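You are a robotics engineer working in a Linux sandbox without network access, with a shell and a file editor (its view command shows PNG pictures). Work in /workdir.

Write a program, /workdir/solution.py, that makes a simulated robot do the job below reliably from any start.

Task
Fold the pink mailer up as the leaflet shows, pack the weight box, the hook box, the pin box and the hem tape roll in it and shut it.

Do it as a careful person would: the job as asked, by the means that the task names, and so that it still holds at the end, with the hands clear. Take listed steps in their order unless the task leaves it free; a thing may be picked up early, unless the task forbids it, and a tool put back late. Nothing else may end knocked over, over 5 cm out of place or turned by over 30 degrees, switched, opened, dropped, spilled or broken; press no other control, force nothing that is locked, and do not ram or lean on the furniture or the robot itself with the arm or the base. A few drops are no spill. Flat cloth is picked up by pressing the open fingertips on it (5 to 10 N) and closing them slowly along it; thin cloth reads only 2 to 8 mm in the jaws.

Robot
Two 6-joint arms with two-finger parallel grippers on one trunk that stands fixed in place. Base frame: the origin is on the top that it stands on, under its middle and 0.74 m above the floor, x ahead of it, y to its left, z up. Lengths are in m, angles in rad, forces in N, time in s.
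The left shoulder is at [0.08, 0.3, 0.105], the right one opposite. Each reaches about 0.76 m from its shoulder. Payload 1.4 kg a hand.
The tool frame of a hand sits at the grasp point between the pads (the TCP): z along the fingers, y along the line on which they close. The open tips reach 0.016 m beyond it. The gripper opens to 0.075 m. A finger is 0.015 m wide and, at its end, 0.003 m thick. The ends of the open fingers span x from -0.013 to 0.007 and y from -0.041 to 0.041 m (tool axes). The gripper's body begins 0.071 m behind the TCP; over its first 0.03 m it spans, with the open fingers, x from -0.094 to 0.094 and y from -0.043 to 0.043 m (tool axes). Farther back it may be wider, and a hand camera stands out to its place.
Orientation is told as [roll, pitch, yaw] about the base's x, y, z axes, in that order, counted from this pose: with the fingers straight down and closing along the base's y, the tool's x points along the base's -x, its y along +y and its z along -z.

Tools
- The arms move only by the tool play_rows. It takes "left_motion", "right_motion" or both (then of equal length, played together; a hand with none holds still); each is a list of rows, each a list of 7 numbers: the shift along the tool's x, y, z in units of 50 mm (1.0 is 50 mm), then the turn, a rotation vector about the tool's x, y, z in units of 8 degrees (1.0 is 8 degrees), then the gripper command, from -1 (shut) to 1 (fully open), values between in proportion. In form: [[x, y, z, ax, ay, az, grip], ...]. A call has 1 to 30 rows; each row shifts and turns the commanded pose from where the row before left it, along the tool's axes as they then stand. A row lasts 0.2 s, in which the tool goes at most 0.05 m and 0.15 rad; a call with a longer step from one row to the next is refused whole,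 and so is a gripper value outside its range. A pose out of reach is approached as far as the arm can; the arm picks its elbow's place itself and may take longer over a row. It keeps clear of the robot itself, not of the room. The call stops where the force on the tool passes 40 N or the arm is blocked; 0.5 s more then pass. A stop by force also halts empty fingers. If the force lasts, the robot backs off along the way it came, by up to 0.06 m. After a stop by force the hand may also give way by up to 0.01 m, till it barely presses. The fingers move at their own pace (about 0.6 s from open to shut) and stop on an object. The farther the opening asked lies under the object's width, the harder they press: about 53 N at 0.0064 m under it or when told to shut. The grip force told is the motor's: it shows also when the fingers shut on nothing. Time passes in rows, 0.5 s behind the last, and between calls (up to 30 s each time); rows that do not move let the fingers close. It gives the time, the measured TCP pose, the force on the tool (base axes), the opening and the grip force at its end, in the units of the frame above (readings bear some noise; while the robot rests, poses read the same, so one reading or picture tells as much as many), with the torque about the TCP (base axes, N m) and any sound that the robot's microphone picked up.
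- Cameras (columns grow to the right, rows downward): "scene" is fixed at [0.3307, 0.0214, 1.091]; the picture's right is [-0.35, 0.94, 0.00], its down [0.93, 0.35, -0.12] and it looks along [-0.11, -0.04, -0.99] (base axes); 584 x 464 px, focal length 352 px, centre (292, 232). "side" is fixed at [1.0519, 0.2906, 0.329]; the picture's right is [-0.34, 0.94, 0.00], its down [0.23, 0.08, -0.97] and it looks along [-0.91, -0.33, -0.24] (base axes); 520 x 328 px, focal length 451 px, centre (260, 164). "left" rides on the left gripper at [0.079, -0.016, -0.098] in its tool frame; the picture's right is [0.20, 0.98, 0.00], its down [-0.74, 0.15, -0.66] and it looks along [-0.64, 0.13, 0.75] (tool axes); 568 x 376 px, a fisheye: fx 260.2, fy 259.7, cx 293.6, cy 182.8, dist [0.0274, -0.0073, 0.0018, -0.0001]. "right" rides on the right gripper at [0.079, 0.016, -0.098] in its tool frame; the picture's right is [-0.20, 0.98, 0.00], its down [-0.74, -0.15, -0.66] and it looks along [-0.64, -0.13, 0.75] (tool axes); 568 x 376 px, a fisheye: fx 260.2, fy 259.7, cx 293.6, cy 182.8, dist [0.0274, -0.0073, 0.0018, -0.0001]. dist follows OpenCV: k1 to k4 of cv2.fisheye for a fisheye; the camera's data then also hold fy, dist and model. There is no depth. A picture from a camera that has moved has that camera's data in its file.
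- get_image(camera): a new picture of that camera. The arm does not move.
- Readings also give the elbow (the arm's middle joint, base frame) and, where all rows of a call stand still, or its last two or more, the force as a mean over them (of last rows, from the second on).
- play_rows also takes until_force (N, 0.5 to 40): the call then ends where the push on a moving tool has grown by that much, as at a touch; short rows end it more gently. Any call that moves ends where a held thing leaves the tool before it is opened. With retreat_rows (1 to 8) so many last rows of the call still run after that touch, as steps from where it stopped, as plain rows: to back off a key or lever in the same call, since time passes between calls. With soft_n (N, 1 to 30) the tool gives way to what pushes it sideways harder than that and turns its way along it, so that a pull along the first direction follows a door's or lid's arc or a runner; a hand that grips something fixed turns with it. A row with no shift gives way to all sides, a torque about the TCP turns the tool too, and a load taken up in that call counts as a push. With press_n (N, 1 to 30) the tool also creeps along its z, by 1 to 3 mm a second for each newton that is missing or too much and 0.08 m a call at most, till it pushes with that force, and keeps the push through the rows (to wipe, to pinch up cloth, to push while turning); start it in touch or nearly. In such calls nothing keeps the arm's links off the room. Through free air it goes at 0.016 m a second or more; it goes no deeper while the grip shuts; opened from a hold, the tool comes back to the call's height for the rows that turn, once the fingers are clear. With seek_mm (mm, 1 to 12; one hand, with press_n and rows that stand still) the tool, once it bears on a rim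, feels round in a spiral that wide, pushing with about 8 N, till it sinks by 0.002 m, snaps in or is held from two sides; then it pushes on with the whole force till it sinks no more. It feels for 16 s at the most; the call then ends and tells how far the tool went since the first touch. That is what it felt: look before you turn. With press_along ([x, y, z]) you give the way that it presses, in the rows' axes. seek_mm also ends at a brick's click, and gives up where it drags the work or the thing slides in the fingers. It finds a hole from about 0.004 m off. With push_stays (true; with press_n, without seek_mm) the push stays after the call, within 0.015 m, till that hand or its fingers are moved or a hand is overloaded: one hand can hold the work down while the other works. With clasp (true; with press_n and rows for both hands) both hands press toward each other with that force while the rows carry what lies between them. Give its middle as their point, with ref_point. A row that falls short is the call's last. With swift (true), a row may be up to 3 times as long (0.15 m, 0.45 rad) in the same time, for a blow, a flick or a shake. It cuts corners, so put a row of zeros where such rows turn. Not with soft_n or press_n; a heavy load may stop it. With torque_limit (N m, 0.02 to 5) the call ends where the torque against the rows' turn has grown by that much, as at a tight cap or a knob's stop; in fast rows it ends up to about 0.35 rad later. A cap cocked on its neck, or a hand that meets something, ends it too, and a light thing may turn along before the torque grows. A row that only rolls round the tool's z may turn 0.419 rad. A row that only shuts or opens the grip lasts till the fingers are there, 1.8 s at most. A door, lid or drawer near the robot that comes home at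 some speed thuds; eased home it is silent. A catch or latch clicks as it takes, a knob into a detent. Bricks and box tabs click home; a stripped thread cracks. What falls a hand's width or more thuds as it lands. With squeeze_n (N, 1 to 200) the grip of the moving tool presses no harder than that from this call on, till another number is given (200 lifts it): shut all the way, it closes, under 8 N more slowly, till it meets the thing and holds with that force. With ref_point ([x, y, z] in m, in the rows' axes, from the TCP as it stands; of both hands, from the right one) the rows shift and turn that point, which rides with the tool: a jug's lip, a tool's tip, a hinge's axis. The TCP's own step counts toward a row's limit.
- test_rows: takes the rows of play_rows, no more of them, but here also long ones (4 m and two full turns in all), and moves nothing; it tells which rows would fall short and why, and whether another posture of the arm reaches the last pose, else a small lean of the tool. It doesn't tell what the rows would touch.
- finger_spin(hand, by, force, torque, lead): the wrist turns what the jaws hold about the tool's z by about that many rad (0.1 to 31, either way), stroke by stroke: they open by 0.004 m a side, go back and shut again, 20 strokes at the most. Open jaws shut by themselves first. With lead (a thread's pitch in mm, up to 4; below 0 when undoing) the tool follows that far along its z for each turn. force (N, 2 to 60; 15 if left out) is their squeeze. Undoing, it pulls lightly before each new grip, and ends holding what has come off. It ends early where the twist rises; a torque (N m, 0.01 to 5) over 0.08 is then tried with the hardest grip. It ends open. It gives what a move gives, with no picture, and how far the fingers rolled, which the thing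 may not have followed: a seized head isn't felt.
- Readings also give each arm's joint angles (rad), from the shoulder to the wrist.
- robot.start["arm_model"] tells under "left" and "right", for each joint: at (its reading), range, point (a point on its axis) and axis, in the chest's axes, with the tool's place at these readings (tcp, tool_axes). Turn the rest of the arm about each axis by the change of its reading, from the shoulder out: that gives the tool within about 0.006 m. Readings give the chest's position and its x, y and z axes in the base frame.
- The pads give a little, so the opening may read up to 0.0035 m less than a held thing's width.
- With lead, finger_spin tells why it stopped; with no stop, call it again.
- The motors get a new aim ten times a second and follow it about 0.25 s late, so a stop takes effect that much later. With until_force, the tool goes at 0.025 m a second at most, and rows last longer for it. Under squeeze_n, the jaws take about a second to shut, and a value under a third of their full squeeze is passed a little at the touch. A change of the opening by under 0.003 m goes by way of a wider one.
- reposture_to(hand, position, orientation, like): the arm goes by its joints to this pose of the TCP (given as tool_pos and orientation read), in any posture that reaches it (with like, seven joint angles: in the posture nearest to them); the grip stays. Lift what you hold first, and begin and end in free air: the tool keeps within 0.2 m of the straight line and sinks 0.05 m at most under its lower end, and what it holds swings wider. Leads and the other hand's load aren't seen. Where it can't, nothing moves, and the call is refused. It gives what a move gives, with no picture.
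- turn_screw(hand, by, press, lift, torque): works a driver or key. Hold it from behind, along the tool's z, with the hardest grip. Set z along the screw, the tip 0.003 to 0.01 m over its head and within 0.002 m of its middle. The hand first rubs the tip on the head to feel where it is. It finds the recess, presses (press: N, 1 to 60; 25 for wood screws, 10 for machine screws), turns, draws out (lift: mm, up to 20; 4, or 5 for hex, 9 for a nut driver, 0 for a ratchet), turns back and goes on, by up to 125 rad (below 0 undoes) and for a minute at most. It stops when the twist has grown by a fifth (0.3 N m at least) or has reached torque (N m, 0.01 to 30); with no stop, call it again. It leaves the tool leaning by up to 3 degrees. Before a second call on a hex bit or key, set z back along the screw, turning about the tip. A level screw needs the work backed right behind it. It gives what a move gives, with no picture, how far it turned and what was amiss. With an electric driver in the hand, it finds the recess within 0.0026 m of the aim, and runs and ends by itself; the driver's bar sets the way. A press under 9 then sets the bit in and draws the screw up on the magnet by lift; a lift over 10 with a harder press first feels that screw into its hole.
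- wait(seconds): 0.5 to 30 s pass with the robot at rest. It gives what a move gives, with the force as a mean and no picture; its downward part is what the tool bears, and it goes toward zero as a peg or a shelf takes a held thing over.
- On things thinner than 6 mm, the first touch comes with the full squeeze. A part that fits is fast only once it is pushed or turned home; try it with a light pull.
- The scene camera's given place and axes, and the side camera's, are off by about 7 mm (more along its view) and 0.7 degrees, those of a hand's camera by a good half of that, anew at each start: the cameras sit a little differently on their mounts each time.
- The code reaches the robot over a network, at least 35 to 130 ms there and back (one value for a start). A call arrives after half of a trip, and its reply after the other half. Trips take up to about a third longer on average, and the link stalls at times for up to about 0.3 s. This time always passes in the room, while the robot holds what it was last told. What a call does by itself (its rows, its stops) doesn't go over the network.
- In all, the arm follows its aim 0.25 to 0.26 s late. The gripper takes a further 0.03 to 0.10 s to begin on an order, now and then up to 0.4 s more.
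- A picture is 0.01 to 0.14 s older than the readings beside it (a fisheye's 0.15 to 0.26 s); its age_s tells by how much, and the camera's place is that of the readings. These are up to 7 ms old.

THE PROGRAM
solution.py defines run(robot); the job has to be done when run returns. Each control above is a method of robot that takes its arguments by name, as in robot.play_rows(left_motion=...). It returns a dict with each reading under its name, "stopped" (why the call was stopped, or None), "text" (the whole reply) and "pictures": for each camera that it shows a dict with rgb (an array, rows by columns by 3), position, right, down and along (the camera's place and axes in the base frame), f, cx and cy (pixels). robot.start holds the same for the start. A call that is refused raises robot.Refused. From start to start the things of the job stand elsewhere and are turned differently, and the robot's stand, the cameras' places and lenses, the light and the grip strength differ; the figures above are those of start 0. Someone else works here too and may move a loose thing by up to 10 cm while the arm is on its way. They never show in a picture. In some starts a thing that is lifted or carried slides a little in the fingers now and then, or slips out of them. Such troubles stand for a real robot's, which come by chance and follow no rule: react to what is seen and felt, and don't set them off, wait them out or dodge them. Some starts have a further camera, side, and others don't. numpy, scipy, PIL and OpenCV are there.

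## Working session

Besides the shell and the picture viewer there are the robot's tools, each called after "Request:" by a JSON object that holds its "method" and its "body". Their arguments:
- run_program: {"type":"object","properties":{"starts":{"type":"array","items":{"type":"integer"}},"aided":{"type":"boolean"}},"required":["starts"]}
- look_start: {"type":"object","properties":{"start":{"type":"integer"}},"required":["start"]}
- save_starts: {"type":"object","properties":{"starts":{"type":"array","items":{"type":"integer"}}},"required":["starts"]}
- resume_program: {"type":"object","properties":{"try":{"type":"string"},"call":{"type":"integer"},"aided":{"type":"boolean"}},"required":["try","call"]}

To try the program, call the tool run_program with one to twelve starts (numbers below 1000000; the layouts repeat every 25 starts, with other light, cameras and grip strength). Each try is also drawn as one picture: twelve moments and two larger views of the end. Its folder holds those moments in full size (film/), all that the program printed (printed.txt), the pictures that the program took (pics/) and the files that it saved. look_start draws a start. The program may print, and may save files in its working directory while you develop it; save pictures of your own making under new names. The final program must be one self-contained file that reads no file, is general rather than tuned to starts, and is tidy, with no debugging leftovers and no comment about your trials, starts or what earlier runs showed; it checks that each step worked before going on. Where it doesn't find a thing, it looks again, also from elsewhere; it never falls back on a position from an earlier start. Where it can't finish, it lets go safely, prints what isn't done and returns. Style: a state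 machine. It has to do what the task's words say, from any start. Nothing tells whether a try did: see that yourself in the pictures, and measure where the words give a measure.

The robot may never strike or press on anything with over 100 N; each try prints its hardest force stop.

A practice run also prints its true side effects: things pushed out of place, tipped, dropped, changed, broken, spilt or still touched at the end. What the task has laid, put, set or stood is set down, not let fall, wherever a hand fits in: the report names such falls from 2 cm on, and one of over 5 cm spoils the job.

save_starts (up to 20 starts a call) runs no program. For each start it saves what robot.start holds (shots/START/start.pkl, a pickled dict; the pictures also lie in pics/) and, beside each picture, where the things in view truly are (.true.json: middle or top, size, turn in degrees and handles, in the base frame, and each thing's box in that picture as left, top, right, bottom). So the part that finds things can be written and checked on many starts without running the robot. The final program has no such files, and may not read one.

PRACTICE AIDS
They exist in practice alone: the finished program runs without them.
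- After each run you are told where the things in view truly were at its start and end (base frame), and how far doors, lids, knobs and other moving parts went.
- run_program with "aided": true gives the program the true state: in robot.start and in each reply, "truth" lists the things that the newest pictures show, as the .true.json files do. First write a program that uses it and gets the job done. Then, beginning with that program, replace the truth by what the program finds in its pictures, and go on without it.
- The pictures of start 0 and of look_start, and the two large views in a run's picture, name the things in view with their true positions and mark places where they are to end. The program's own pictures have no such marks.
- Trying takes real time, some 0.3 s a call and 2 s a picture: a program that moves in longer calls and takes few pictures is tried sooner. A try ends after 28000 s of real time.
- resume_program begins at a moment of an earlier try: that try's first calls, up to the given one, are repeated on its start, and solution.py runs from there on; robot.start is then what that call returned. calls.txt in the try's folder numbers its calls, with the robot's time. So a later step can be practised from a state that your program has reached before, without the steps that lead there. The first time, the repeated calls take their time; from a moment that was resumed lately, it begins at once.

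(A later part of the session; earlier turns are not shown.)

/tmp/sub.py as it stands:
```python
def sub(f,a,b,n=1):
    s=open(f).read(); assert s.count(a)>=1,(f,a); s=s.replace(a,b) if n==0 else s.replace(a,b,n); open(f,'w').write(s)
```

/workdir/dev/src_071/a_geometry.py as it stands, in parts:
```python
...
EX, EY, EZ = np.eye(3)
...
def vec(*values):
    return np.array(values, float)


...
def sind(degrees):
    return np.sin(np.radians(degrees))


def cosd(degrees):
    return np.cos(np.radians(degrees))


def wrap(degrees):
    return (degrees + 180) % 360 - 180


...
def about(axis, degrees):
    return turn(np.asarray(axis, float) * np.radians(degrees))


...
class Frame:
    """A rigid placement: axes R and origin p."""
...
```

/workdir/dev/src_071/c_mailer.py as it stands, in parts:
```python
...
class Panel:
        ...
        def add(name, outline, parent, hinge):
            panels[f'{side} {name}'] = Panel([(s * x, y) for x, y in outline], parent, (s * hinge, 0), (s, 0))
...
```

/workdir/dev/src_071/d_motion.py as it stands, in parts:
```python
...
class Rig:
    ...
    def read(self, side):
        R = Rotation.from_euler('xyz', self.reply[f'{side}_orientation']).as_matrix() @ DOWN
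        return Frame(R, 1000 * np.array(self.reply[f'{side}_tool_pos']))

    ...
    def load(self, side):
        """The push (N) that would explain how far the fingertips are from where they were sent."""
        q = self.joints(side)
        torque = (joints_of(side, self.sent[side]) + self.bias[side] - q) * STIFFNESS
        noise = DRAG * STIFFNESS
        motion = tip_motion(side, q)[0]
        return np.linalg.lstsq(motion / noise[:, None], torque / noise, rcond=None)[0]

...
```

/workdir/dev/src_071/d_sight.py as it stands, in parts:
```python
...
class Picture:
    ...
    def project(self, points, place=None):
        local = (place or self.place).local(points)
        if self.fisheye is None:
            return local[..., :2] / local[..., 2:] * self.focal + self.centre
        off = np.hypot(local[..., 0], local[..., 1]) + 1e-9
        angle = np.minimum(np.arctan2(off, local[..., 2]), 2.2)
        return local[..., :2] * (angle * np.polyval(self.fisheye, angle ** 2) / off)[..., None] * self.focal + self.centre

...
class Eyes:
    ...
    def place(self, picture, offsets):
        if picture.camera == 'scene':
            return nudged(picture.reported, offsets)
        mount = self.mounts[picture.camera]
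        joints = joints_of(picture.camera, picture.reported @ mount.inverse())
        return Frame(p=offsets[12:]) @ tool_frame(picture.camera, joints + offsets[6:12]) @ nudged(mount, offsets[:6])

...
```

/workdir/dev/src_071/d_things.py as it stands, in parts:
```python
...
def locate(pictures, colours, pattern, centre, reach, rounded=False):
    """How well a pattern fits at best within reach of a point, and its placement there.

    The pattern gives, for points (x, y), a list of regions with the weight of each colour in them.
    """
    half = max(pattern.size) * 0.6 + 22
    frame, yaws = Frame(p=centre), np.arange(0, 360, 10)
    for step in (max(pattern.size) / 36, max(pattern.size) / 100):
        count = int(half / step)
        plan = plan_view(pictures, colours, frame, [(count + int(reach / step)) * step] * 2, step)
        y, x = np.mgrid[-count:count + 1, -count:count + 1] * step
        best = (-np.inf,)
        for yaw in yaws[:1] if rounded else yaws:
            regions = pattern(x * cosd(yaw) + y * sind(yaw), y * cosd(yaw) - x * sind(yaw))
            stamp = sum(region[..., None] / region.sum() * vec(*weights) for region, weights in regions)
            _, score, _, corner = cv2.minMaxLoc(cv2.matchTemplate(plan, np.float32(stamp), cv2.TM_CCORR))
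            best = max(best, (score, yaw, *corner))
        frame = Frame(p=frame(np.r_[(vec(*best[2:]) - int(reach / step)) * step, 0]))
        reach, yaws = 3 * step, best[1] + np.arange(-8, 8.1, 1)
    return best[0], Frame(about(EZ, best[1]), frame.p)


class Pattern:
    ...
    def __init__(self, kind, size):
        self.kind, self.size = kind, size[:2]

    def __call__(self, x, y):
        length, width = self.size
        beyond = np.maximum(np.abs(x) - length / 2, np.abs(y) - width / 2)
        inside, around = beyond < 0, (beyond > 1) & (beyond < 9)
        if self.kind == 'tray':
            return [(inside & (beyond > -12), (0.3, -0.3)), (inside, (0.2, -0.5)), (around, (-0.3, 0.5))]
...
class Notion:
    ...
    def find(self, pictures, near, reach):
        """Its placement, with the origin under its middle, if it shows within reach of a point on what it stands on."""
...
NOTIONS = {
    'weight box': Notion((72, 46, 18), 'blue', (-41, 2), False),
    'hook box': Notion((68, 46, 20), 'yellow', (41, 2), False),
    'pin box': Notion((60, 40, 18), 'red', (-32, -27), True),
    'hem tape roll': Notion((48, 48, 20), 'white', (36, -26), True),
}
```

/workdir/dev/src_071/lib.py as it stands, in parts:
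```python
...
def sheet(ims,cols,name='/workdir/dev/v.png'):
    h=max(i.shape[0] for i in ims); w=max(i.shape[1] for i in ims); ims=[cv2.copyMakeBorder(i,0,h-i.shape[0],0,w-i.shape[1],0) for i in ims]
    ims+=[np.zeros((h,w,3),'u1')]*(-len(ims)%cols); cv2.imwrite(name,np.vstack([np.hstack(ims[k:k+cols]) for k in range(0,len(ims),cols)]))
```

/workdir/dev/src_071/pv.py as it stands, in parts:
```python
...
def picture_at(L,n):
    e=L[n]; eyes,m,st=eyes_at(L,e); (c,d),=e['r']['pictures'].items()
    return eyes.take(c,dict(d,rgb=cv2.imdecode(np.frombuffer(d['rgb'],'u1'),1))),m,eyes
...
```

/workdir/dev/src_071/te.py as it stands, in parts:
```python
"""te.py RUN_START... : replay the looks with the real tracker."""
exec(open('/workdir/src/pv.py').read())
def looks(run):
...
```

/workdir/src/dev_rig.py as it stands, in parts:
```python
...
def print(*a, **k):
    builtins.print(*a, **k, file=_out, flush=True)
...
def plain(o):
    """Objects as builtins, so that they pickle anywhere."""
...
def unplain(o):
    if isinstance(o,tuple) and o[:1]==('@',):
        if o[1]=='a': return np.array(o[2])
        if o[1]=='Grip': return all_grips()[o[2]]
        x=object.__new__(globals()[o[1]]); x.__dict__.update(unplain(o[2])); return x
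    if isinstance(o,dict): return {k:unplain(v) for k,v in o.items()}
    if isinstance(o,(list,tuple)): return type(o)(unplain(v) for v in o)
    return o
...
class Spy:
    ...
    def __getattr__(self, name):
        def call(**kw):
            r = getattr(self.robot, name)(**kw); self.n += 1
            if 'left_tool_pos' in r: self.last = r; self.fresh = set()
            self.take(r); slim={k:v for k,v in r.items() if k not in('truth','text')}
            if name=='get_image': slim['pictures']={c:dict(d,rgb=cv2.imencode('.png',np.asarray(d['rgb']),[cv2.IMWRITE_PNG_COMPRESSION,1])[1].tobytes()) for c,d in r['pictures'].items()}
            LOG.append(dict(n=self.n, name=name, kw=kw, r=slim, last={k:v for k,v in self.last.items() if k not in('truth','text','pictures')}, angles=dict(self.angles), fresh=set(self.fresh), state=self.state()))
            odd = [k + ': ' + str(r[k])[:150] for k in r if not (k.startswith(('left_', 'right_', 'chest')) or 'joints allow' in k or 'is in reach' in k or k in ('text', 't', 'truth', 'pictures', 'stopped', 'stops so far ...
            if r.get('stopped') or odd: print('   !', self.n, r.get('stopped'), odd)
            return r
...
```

```bash
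cd /workdir/src; for n in 83 84 93 75 79 87 86 76 81 92 77; do echo -n "$n: "; awk '/^fold the right lid wing/{p=1} /^fold the tuck/{p=0} p' ../runs/071_start$n/out.txt | grep -E "^  \[|^[a-z]" | sed -E "s/ +/ /g; s/\{[^}]*\}//; s/\[[0-9]+ t=[0-9]+\]//; s/ tilt 0//; s/\.0//; s/fold the (.).*/|\1/; s/, /,/" | tr '\n' ' ' | sed -E 's/ +/ /g'; echo; done
```

```text
83: |r OFF [ 4.4 -2.1] -0.6 [262,-25] -91 OFF [ 4.5 -0.9] -0.4 [256,-25] -91 lid=-10 tf=10 [256,-25] -91 [256,-25] -91 [248,-21] -94 rlw=16 [248,-21] -94 rlw=76 [248,-21] -94 rlw=126 [248,-21] -94 lid=-14 tf=15 rlw=85 |l OFF [ 4.8 -0.7] 0.4 [248,-21] -94 lid=-20 [248,-21] -94 [233,-20] -94 tilt 1 lid=-11 tf=10 [232,-21] -95 [231,-21] -95 [215,-21] -94 lid=-17 tf=16 llw=12 [215,-21] -94 llw=76 [214,-21] -94 llw=124 [214,-21] -94 llw=88 
84: |r [227,56] -76 [210,51] -76 lid=-9 tf=11 [210,51] -75 [210,51] -75 [195,51] -78 lid=-16 tf=16 rlw=18 [172,52] -79 lid=-24 tf=23 rlw=65 [170,50] -78 rlw=120 [169,49] -77 rlw=83 set the box between the arms [170,48] -77 tf=18 [170,48] -77 [170,48] -77 [225,58] -76 [225,58] -76 |l [225,58] -76 [227,59] -76 lid=-4 tf=9 [226,59] -76 [226,59] -76 [224,56] -75 llw=19 [224,56] -75 llw=77 [223,56] -75 llw=121 [223,56] -75 llw=88 
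93: |r [264,-6] -92 [259,-8] -91 lid=-2 tf=8 [259,-8] -91 [259,-8] -91 [253,-6] -93 rlw=16 [252,-5] -94 rlw=80 [250,-6] -92 rlw=124 [250,-6] -92 rlw=86 |l [250,-6] -92 lid=-12 [250,-6] -92 [244,-5] -93 lid=-2 [244,-5] -93 [244,-5] -93 [240,-7] -91 llw=21 [240,-7] -91 llw=77 [239,-6] -92 llw=118 [239,-5] -92 llw=84 
75: |r [273,-2] -90 [267,-3] -90 lid=-4 tf=7 [267,-3] -90 [267,-3] -90 [260,1] -93 rlw=13 [259,2] -93 rlw=79 [259,2] -93 rlw=128 [259,2] -93 rlw=90 |l [257,0] -92 lid=-13 [257,0] -92 [257,0] -92 lid=-3 [257,0] -92 [257,0] -92 [250,-1] -91 llw=14 [250,-1] -91 llw=78 [249,0] -91 llw=117 [248,0] -91 llw=83 
79: |r [270,2] -89 [268,2] -89 lid=-7 tf=10 [268,2] -89 [268,2] -89 [265,4] -90 rlw=17 [264,4] -90 rlw=75 [264,3] -90 rlw=120 [263,3] -90 rlw=86 |l [263,3] -90 lid=-16 [263,3] -90 [256,3] -90 lid=-6 [256,3] -90 [252,1] -89 llw=22 [252,1] -89 llw=81 [252,1] -89 llw=123 [252,1] -89 llw=90 
87: |r [274,-2] -90 [272,-3] -90 lid=-4 tf=6 [272,-3] -90 [272,-3] -90 [269,-2] -91 rlw=22 [269,-2] -91 rlw=78 [269,-2] -91 rlw=125 [268,-2] -91 rlw=88 |l [268,-2] -91 lid=-11 [268,-2] -91 [267,-1] -91 lid=-2 [267,-1] -91 [265,-3] -90 llw=24 [265,-3] -90 llw=78 [265,-3] -90 llw=121 [265,-3] -90 llw=85 
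86: |r [206,102] -75 [195,98] -75 tilt 1 lid=-7 tf=9 [194,99] -74 [194,98] -74 [187,100] -77 rlw=15 [187,100] -77 rlw=78 [187,100] -77 rlw=124 [187,100] -77 rlw=85 |l [186,99] -77 lid=-15 [186,99] -77 [187,99] -77 lid=-4 [187,99] -77 [187,99] -77 [186,99] -76 llw=36 [186,99] -76 llw=81 [186,99] -77 llw=117 [185,99] -77 llw=86 
76: |r [261,1] -90 [256,2] -91 lid=-5 tf=8 [256,2] -91 [256,2] -91 [248,7] -94 rlw=14 [248,7] -94 rlw=80 [248,7] -94 lid=-10 tf=12 rlw=126 [248,6] -94 rlw=89 |l [248,6] -94 lid=-14 [248,6] -94 [240,8] -94 lid=-6 tf=7 [240,8] -94 [240,8] -94 [235,6] -92 llw=17 [235,6] -92 llw=79 [235,6] -92 llw=122 [234,6] -92 llw=88 
81: |r [269,-2] -91 [271,-2] -91 lid=-2 tf=6 [271,-2] -91 [271,-2] -91 [269,-1] -92 rlw=19 [268,-1] -92 rlw=75 [268,-1] -92 rlw=124 [268,-1] -92 rlw=87 |l [268,-1] -92 lid=-10 [268,-1] -92 [268,0] -92 lid=-3 [268,0] -92 [268,0] -92 [265,-2] -91 llw=24 [265,-2] -91 llw=76 [265,-2] -91 llw=119 [264,-1] -91 llw=86 
92: |r [266,-5] -91 [265,-5] -91 lid=-5 tf=10 [265,-5] -91 [265,-5] -91 [255,-4] -92 rlw=17 [241,-1] -93 lid=-14 tf=17 rlw=77 [240,-1] -93 rlw=126 [239,-2] -92 rlw=87 |l [241,-2] -92 [241,-2] -92 [231,0] -93 lid=-6 tf=9 [231,0] -93 [230,0] -93 [220,-1] -91 llw=15 [220,-1] -91 llw=78 [219,0] -92 lid=-11 tf=14 llw=119 [218,1] -92 llw=86 
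77: |r [267,-1] -89 [270,-1] -89 lid=-4 tf=8 [270,-1] -89 [270,-1] -89 [266,1] -91 rlw=16 [266,1] -91 rlw=80 [265,1] -91 rlw=123 [265,1] -90 rlw=85 |l [265,1] -90 lid=-14 [265,1] -90 [260,3] -91 lid=-5 [260,3] -91 [260,3] -91 [256,2] -89 llw=21 [256,2] -90 llw=82 [255,2] -90 llw=123 [255,2] -90 llw=89 
```

```bash
cd /workdir/src; cat pv.py lib.py | head -50; grep -E "seen|grip" ../runs/071_start92/out.txt ../runs/071_start81/out.txt ../runs/071_start79/out.txt -h | cut -c1-80
```

```text
"""pv.py RUN_START n n ...: pictures with the true mailer drawn on them."""
__name__='x'; exec(open('/workdir/src/tl.py').read())
def eyes_at(L,e):
    st,rig,m,t=state_of(e); rig.robot=Still(L[0]['r']); eyes=Eyes.__new__(Eyes); eyes.__dict__.update(st['eyes']); eyes.rig=rig
    if 'lenses' not in L[0]: L[0]['lenses']={s:Picture(s,L[0]['r']['pictures'][s]) for s in SIDES}
    eyes.lenses=L[0]['lenses']; return eyes,m,st
def picture_at(L,n):
    e=L[n]; eyes,m,st=eyes_at(L,e); (c,d),=e['r']['pictures'].items()
    return eyes.take(c,dict(d,rgb=cv2.imdecode(np.frombuffer(d['rgb'],'u1'),1))),m,eyes
if sys.argv[0].endswith('pv.py'):
    L=load(sys.argv[1]); ims=[]
    for n in sys.argv[2:]:
        p,m,_=picture_at(L,int(n)); ims.append(draw(p,m))
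    sheet(ims,min(3,len(ims)))
import glob,pickle,time,json,sys
for f in sorted(glob.glob('/workdir/src/[a-z]_*.py')): exec(compile(open(f).read(),f,'exec'))
np.set_printoptions(precision=1,suppress=True,linewidth=200)
class Still:
    Refused=Exception
    def __init__(s,start): s.start=start
def truth_of(n):
    return {t['name']:t for f in glob.glob(f'/workdir/shots/{n}/pics/*.true.json') for t in json.load(open(f))['things']}
def draw(pic,mailer,scale=1,extra=None):
    im=pic.rgb.astype('u1')[...,::-1].copy(); im[pic.hidden]=im[pic.hidden]*.6+[60,0,0]
    im=cv2.resize(im,None,fx=scale,fy=scale,interpolation=cv2.INTER_CUBIC)
    for m,c in ((extra,(0,255,0)),(mailer,(0,255,255))):
        if m is not None:
            for o in np.split(np.int32(np.round(((pic.project(card_rims(m))+.5)*scale-.5)*16)),RIM_ENDS): cv2.polylines(im,[o],True,c,1,cv2.LINE_AA,4)
    return im
def sheet(ims,cols,name='/workdir/dev/v.png'):
    h=max(i.shape[0] for i in ims); w=max(i.shape[1] for i in ims); ims=[cv2.copyMakeBorder(i,0,h-i.shape[0],0,w-i.shape[1],0) for i in ims]
    ims+=[np.zeros((h,w,3),'u1')]*(-len(ims)%cols); cv2.imwrite(name,np.vstack([np.hstack(ims[k:k+cols]) for k in range(0,len(ims),cols)]))
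   grip weight box 0.0 0>0 c-135
   grip weight box 0.0 0>0 c-135
   seen [-1.9 12.2  0. ] 6 0.85
   grip hook box 2.0 12>43 c-136
   grip hook box 2.0 12>43 c-136
   seen [-2.7  4.3  0. ] 1 1.09
   grip pin box 4.0 12>-41 c139
   grip pin box 4.0 12>-41 c139
   seen [ -1.7 -20.    0. ] 1 1.06
   grip pin box 4.0 12>-40 c140
   seen [-0.1 -0.8  0. ] 0 1.07
   grip hem tape roll 2.0 12>-118 c61
   grip hem tape roll 2.0 12>-118 c61
   seen [ 4.4 -7.3  0. ] 0 0.87
   grip weight box 0.0 0>0 c101
   grip weight box 0.0 0>0 c101
   seen [-6.9 -4.   0. ] 1 1.08
   grip hook box 2.0 12>-86 c93
   grip hook box 2.0 12>-86 c93
   seen [-5.8 -1.5  0. ] 1 1.08
   grip pin box 5.0 12>8 c-171
   grip pin box 5.0 12>8 c-171
   seen [ -6.8 -10.7   0. ] 0 1.07
   grip pin box 6.0 12>5 c-175
   grip pin box 6.0 12>5 c-175
   seen [ 4.5 -0.4  0. ] 0 1.06
   grip hem tape roll 1.0 12>82 c-98
   grip hem tape roll 1.0 12>82 c-98
   seen [-3.7  7.1  0. ] 0 0.88
   grip weight box 1.0 12>41 c-138
   grip weight box 1.0 12>41 c-138
   seen [6.  3.7 0. ] 0 1.01
   grip hook box 3.0 12>34 c-145
   grip hook box 3.0 12>34 c-145
   seen [2.6 3.7 0. ] -1 1.08
   grip pin box 15.0 24>-50 c130
   grip pin box 15.0 24>-50 c130
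   seen [ -5.7 -16.2   0. ] 0 0.99
   grip pin box 14.0 24>-50 c129
   seen [-2.3  4.1  0. ] 0 0.97
   grip hem tape roll 7.0 24>-78 c101
   grip hem tape roll 7.0 24>-78 c101
   seen [-3.5 -7.9  0. ] 0 0.94
```

```bash
cd /workdir/src; cat > /tmp/it.py <<'E'
import sys; args=sys.argv[1:]; sys.argv=['x']; exec(open('/workdir/src/pv.py').read())
ims=[]
for a in args:
    run,n,name=a.split(':'); name=[k for k in NOTIONS if k.startswith(name)][0]; L=load(run); n=int(n)
    p,m,eyes=picture_at(L,n); st=unplain(L[n]['state']) if 'unplain' in globals() else None
    sp=st['spy']; t=sp['things'][name]; T=sp['G']@Frame(about(EZ,t['yaw']),vec(*t['centre'][:2],0.005)*1e3); N=NOTIONS[name]
    F=N.find([p],T.p,60); im=cv2.resize(p.rgb.astype('u1')[...,::-1].copy(),None,fx=2,fy=2,interpolation=cv2.INTER_CUBIC)
    for fr,c in ((T,(0,255,0)),(F,(0,255,255))):
        pts=fr(np.array([(-.5,-.5,1),(.5,-.5,1),(.5,.5,1),(-.5,.5,1)])*N.size); cv2.polylines(im,[np.int32((p.project(pts)+.5)*2)],True,c,1,cv2.LINE_AA)
    u,v=(p.project(T.p+EZ*18)*2).astype(int); ims.append(im[max(0,v-170):v+230,max(0,u-260):u+260])
sheet(ims,2)
E
python3 /tmp/it.py 071_92:364:pin 071_92:346:hook 071_81:335:pin 071_87:389:hook
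```

```text
(no output)
```

View /workdir/dev/v.png

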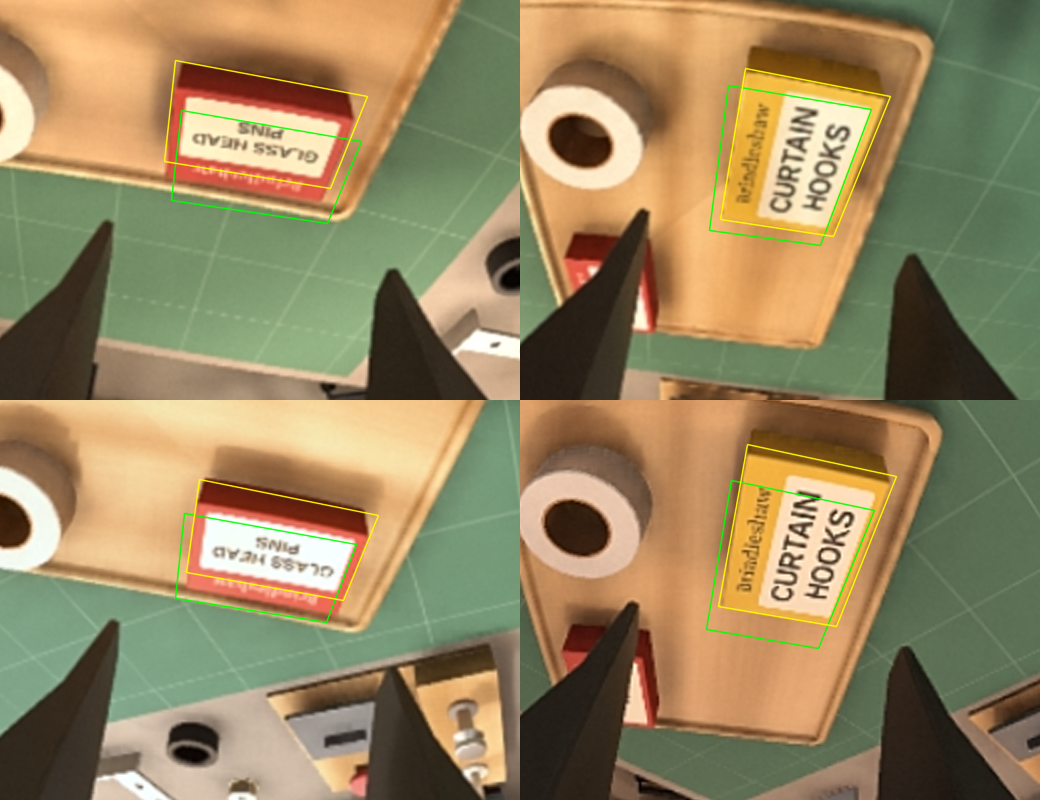

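```bash
cd /workdir/src; cat > /tmp/sp.py <<'E'
import sys; sys.argv=['x']; exec(open('/workdir/src/pv.py').read())
import re,os
cache='/tmp/spots.pkl'
if not os.path.exists(cache):
    S=[]
    for s in (83,84,93,75,79,87,86,91,76,81,92,77):
        L=load(f'071_{s}')
        for n,e in enumerate(L):
            if e['name']!='get_image': continue
            st=unplain(e['state']); sp=st['spy']; cam=e['kw']['camera']
            if not(sp['number'] in(10,11,13,14) and cam=='left' and L[n-1]['name']!='get_image' and L[n+1]['name']!='get_image' or sp['number']==0 and cam=='scene' and n>38): continue
            names=list(NOTIONS) if cam=='scene' else [list(NOTIONS)[{10:0,11:1,13:2,14:3}[sp['number']]]]
            p,m,eyes=picture_at(L,n); G=unplain(L[60]['state'])['spy']['G']
            for name in names:
                t=sp['things'][name]; T=G@Frame(about(EZ,t['yaw']),vec(*t['centre'][:2],0.005)*1e3)
                if np.linalg.norm(T.p-m.frame.p)>130: S.append((s,n,name,dict(p.__dict__,place=plain(p.place),reported=None),plain(T)))
    pickle.dump(S,open(cache,'wb'))
last=None
for s,n,name,d,T in pickle.load(open(cache,'rb')):
    p=object.__new__(Picture); p.__dict__.update(d,place=unplain(d['place'])); T=unplain(T); N=NOTIONS[name]
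    F=N.find([p],T.p+[8,-6,0],120); e=None if F is None else (F.p-T.p)[:2].round().astype(int).tolist()
    if s!=last: print('\n',s,end=' '); last=s
    print(f"{p.camera[0]}{name[:2]}{e}{'' if F is None or N.round else round(wrap(F.yaw-T.yaw))}/{N.score:.1f}".replace(' ',''),end=' ')
E
OMP_NUM_THREADS=1 python3 /tmp/sp.py > /tmp/sp0.txt; python3 - <<'E'
exec(open('/tmp/sub.py').read())
sub('d_things.py',"""    The pattern gives, for points (x, y), a list of regions with the weight of each colour in them.
""","""    The pattern gives, for points (x, y) and the line of sight's slant, a list of regions with the weight of each colour.
""")
sub('d_things.py',"""        best = (-np.inf,)
        for yaw in yaws[:1] if rounded else yaws:
            regions = pattern(x * cosd(yaw) + y * sind(yaw), y * cosd(yaw) - x * sind(yaw))
""","""        best, sight = (-np.inf,), frame.p - pictures[0].place.p
        for yaw in yaws[:1] if rounded else yaws:
            regions = pattern(x * cosd(yaw) + y * sind(yaw), y * cosd(yaw) - x * sind(yaw), sight @ about(EZ, yaw) / -sight[2])
""")
sub('d_things.py',"""        reach, yaws = 3 * step, best[1] + np.arange(-8, 8.1, 1)
""","""        reach, yaws = 7 * step, best[1] + np.add.outer((0, 180), np.arange(-8, 8.1, 1)).ravel()
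""")
sub('d_things.py',"""        self.kind, self.size = kind, size[:2]

    def __call__(self, x, y):
        length, width = self.size
        beyond = np.maximum(np.abs(x) - length / 2, np.abs(y) - width / 2)
        inside, around = beyond < 0, (beyond > 1) & (beyond < 9)
""","""        self.kind, self.size, self.height = kind, size[:2], size[2] if kind in ('label', 'underside') else 0

    def __call__(self, x, y, slant):
        length, width = self.size
        beyond = np.min([np.maximum(np.abs(x + depth * slant[0]) - length / 2, np.abs(y + depth * slant[1]) - width / 2)
                         for depth in np.linspace(0, self.height, 5)], 0)
        inside, around = beyond < 0, (beyond > 1) & (beyond < 9)
""")
E
OMP_NUM_THREADS=1 python3 /tmp/sp.py > /tmp/sp1.txt; cat /tmp/sp0.txt; echo; cat /tmp/sp1.txt
```

```text
 83 swe[-10,5]0/0.8 sho[-12,7]-1/0.9 spi[-11,6]-1/1.0 she[-12,6]/0.9 lwe[-8,6]-2/0.7 lho[-9,6]-1/0.9 lpi[-3,5]-1/1.1 lpi[-6,2]0/1.0 lpi[-2,6]0/1.1 lhe[-4,5]/0.7 
 84 swe[3,1]1/0.7 sho[2,0]0/0.8 spi[3,1]1/1.0 she[3,0]/0.9 lwe[-6,3]0/0.8 lho[-6,7]0/1.0 lpi[-5,0]-1/0.9 lhe[-3,3]/0.7 
 93 swe[-7,-13]-1/0.5 sho[-8,-12]1/0.7 spi[-4,-12]0/0.8 she[-5,-12]/0.9 lwe[-5,2]2/0.7 lho[-3,3]2/0.9 lpi[-5,0]0/1.1 lhe[-4,-1]/0.9 
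 75 swe[-8,0]1/0.6 sho[-8,3]0/0.9 spi[-8,2]1/0.9 she[-8,3]/0.9 lwe[-8,1]1/0.7 lho[-7,1]1/0.9 lpi[-6,-2]0/1.0 lhe[-4,-2]/0.8 
 79 swe[-3,4]0/0.7 sho[-1,5]1/0.9 spi[-3,6]0/0.9 she[-1,6]/1.0 lwe[-1,3]0/1.0 lho[-2,2]-1/1.1 lpi[-10,14]180/1.0 lpi[-6,12]180/1.0 lhe[0,8]/0.9 
 87 swe[-7,-5]3/0.7 sho[-8,-3]-1/1.0 spi[-8,-3]0/1.0 she[-8,-3]/0.9 lwe[-9,3]-2/0.7 lho[-12,5]0/0.9 lpi[-5,4]0/0.8 lhe[-3,4]/0.8 
 86 swe[7,0]0/0.6 sho[6,0]0/0.8 spi[6,-1]0/1.0 she[5,0]/0.9 lwe[-7,2]0/1.0 lho[-8,2]0/1.1 lpi[2,1]-180/1.1 lpi[-6,5]0/1.1 lpi[-6,4]-1/1.0 lpi[-7,5]0/1.1 lpi[0,0]-180/1.1 lhe[-7,5]/0.9 
 91 swe[9,-3]-8/0.7 sho[12,-2]-1/0.8 spiNone/0.0 she[10,3]/0.7 lwe[-3,1]0/1.0 lho[-1,0]0/1.1 lpi[-3,2]0/1.1 lhe[-3,1]/1.0 
 76 swe[3,-15]1/0.8 sho[2,-12]1/0.9 spi[1,-14]1/1.0 she[1,-13]/0.8 lwe[-7,0]-1/0.9 lho[-11,-1]-1/1.0 lpi[-9,3]-1/1.1 lhe[-9,-1]/0.9 
 81 sweNone/0.0 sho[-10,0]-1/0.8 spi[-9,1]-1/1.0 she[-9,2]/1.0 lwe[-7,2]0/1.1 lho[-5,2]0/1.1 lpi[-14,1]179/1.1 lpi[-15,3]179/0.9 lpi[-15,-1]179/1.1 lhe[-5,5]/0.9 
 92 swe[-13,-13]-10/0.5 sho[-14,-7]0/0.9 spi[-15,-9]-1/1.0 she[-16,-7]/0.9 lwe[-10,-2]-1/0.9 lho[-7,-2]0/1.1 lpi[-16,8]180/1.1 lpi[-16,9]180/1.1 lhe[-3,4]/0.9 
 77 swe[-11,-5]1/0.9 shoNone/0.0 spi[-11,-5]6/0.6 sheNone/0.2 lwe[-3,5]1/0.8 lho[-5,3]0/1.0 lho[-8,7]-1/0.9 lho[-2,2]0/1.0 lpi[-5,2]0/0.9 lhe[-4,2]/0.9 

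 83 swe[-11,7]-2/0.8 sho[-12,7]-1/1.0 spi[-12,6]-1/1.0 she[-12,6]/0.9 lwe[-7,7]2/0.6 lho[-8,5]0/0.9 lpi[-3,4]0/1.0 lpi[-5,2]0/1.0 lpi[-2,5]0/1.1 lhe[-4,5]/0.7 
 84 swe[3,1]0/0.7 sho[3,0]0/0.8 spi[3,1]1/1.0 she[3,0]/0.9 lwe[-6,3]0/0.7 lho[-6,6]1/0.9 lpi[-5,-1]-1/0.9 lhe[-3,3]/0.7 
 93 swe[-7,-13]1/0.5 sho[-6,-12]1/0.7 spi[-5,-12]0/0.8 she[-5,-12]/0.9 lwe[-5,1]0/0.7 lho[-3,3]2/0.9 lpi[-5,0]0/1.0 lhe[-4,-1]/0.9 
 75 swe[-8,0]1/0.6 sho[-8,3]0/0.9 spi[-9,3]0/0.9 she[-8,3]/0.9 lwe[-7,1]1/0.7 lho[-6,1]1/0.8 lpi[-6,-2]0/1.0 lhe[-4,-2]/0.8 
 79 swe[-3,5]0/0.7 sho[-1,5]0/1.0 spi[-2,7]1/0.9 she[-1,6]/1.0 lwe[-1,3]0/0.9 lho[-2,3]1/1.0 lpi[-4,7]0/0.8 lpi[0,5]0/0.9 lhe[0,8]/0.9 
 87 swe[-7,-3]3/0.7 sho[-8,-2]-1/1.0 spi[-9,-3]0/1.0 she[-8,-3]/0.9 lwe[-9,3]-1/0.7 lho[-11,5]1/0.8 lpi[-5,3]0/0.8 lhe[-3,4]/0.8 
 86 swe[7,0]0/0.6 sho[6,2]0/0.9 spi[6,0]0/1.0 she[5,0]/0.9 lwe[-6,3]-1/0.9 lho[-8,2]0/1.0 lpi[-7,0]1/1.1 lpi[-6,6]0/1.1 lpi[-6,5]-1/1.0 lpi[-8,5]0/1.1 lpi[-9,2]1/1.1 lhe[-7,5]/0.9 
 91 swe[9,-1]-8/0.7 sho[11,2]0/0.9 spi[-92,73]-3/0.5 she[10,3]/0.7 lwe[-3,1]0/0.9 lho[-1,0]0/1.0 lpi[-3,2]0/1.0 lhe[-3,1]/1.0 
 76 swe[3,-13]1/0.8 sho[2,-10]0/1.0 spi[1,-13]0/1.1 she[1,-13]/0.8 lwe[-7,0]0/0.8 lho[-11,0]0/0.9 lpi[-9,3]-1/1.0 lhe[-9,-1]/0.9 
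 81 swe[4,-98]-7/0.5 sho[-10,3]0/0.9 spi[-9,2]0/1.0 she[-9,2]/1.0 lwe[-7,1]0/1.0 lho[-5,2]0/1.0 lpi[-5,2]-1/1.0 lpi[-6,5]-1/0.9 lpi[-6,0]-1/0.9 lhe[-5,5]/0.9 
 92 swe[-13,-12]-7/0.5 sho[-15,-6]0/0.9 spi[-15,-8]0/0.9 she[-16,-7]/0.9 lwe[-10,-2]0/0.8 lho[-7,-2]0/1.0 lpi[-10,3]0/1.0 lpi[-10,3]0/1.0 lhe[-3,4]/0.9 
 77 swe[-11,-3]1/0.8 shoNone/0.0 spi[-11,-3]2/0.6 sheNone/0.2 lwe[-3,5]1/0.7 lho[-5,3]1/0.9 lho[-6,7]0/0.9 lho[-3,2]1/1.0 lpi[-5,2]3/0.9 lhe[-4,2]/0.9 
```

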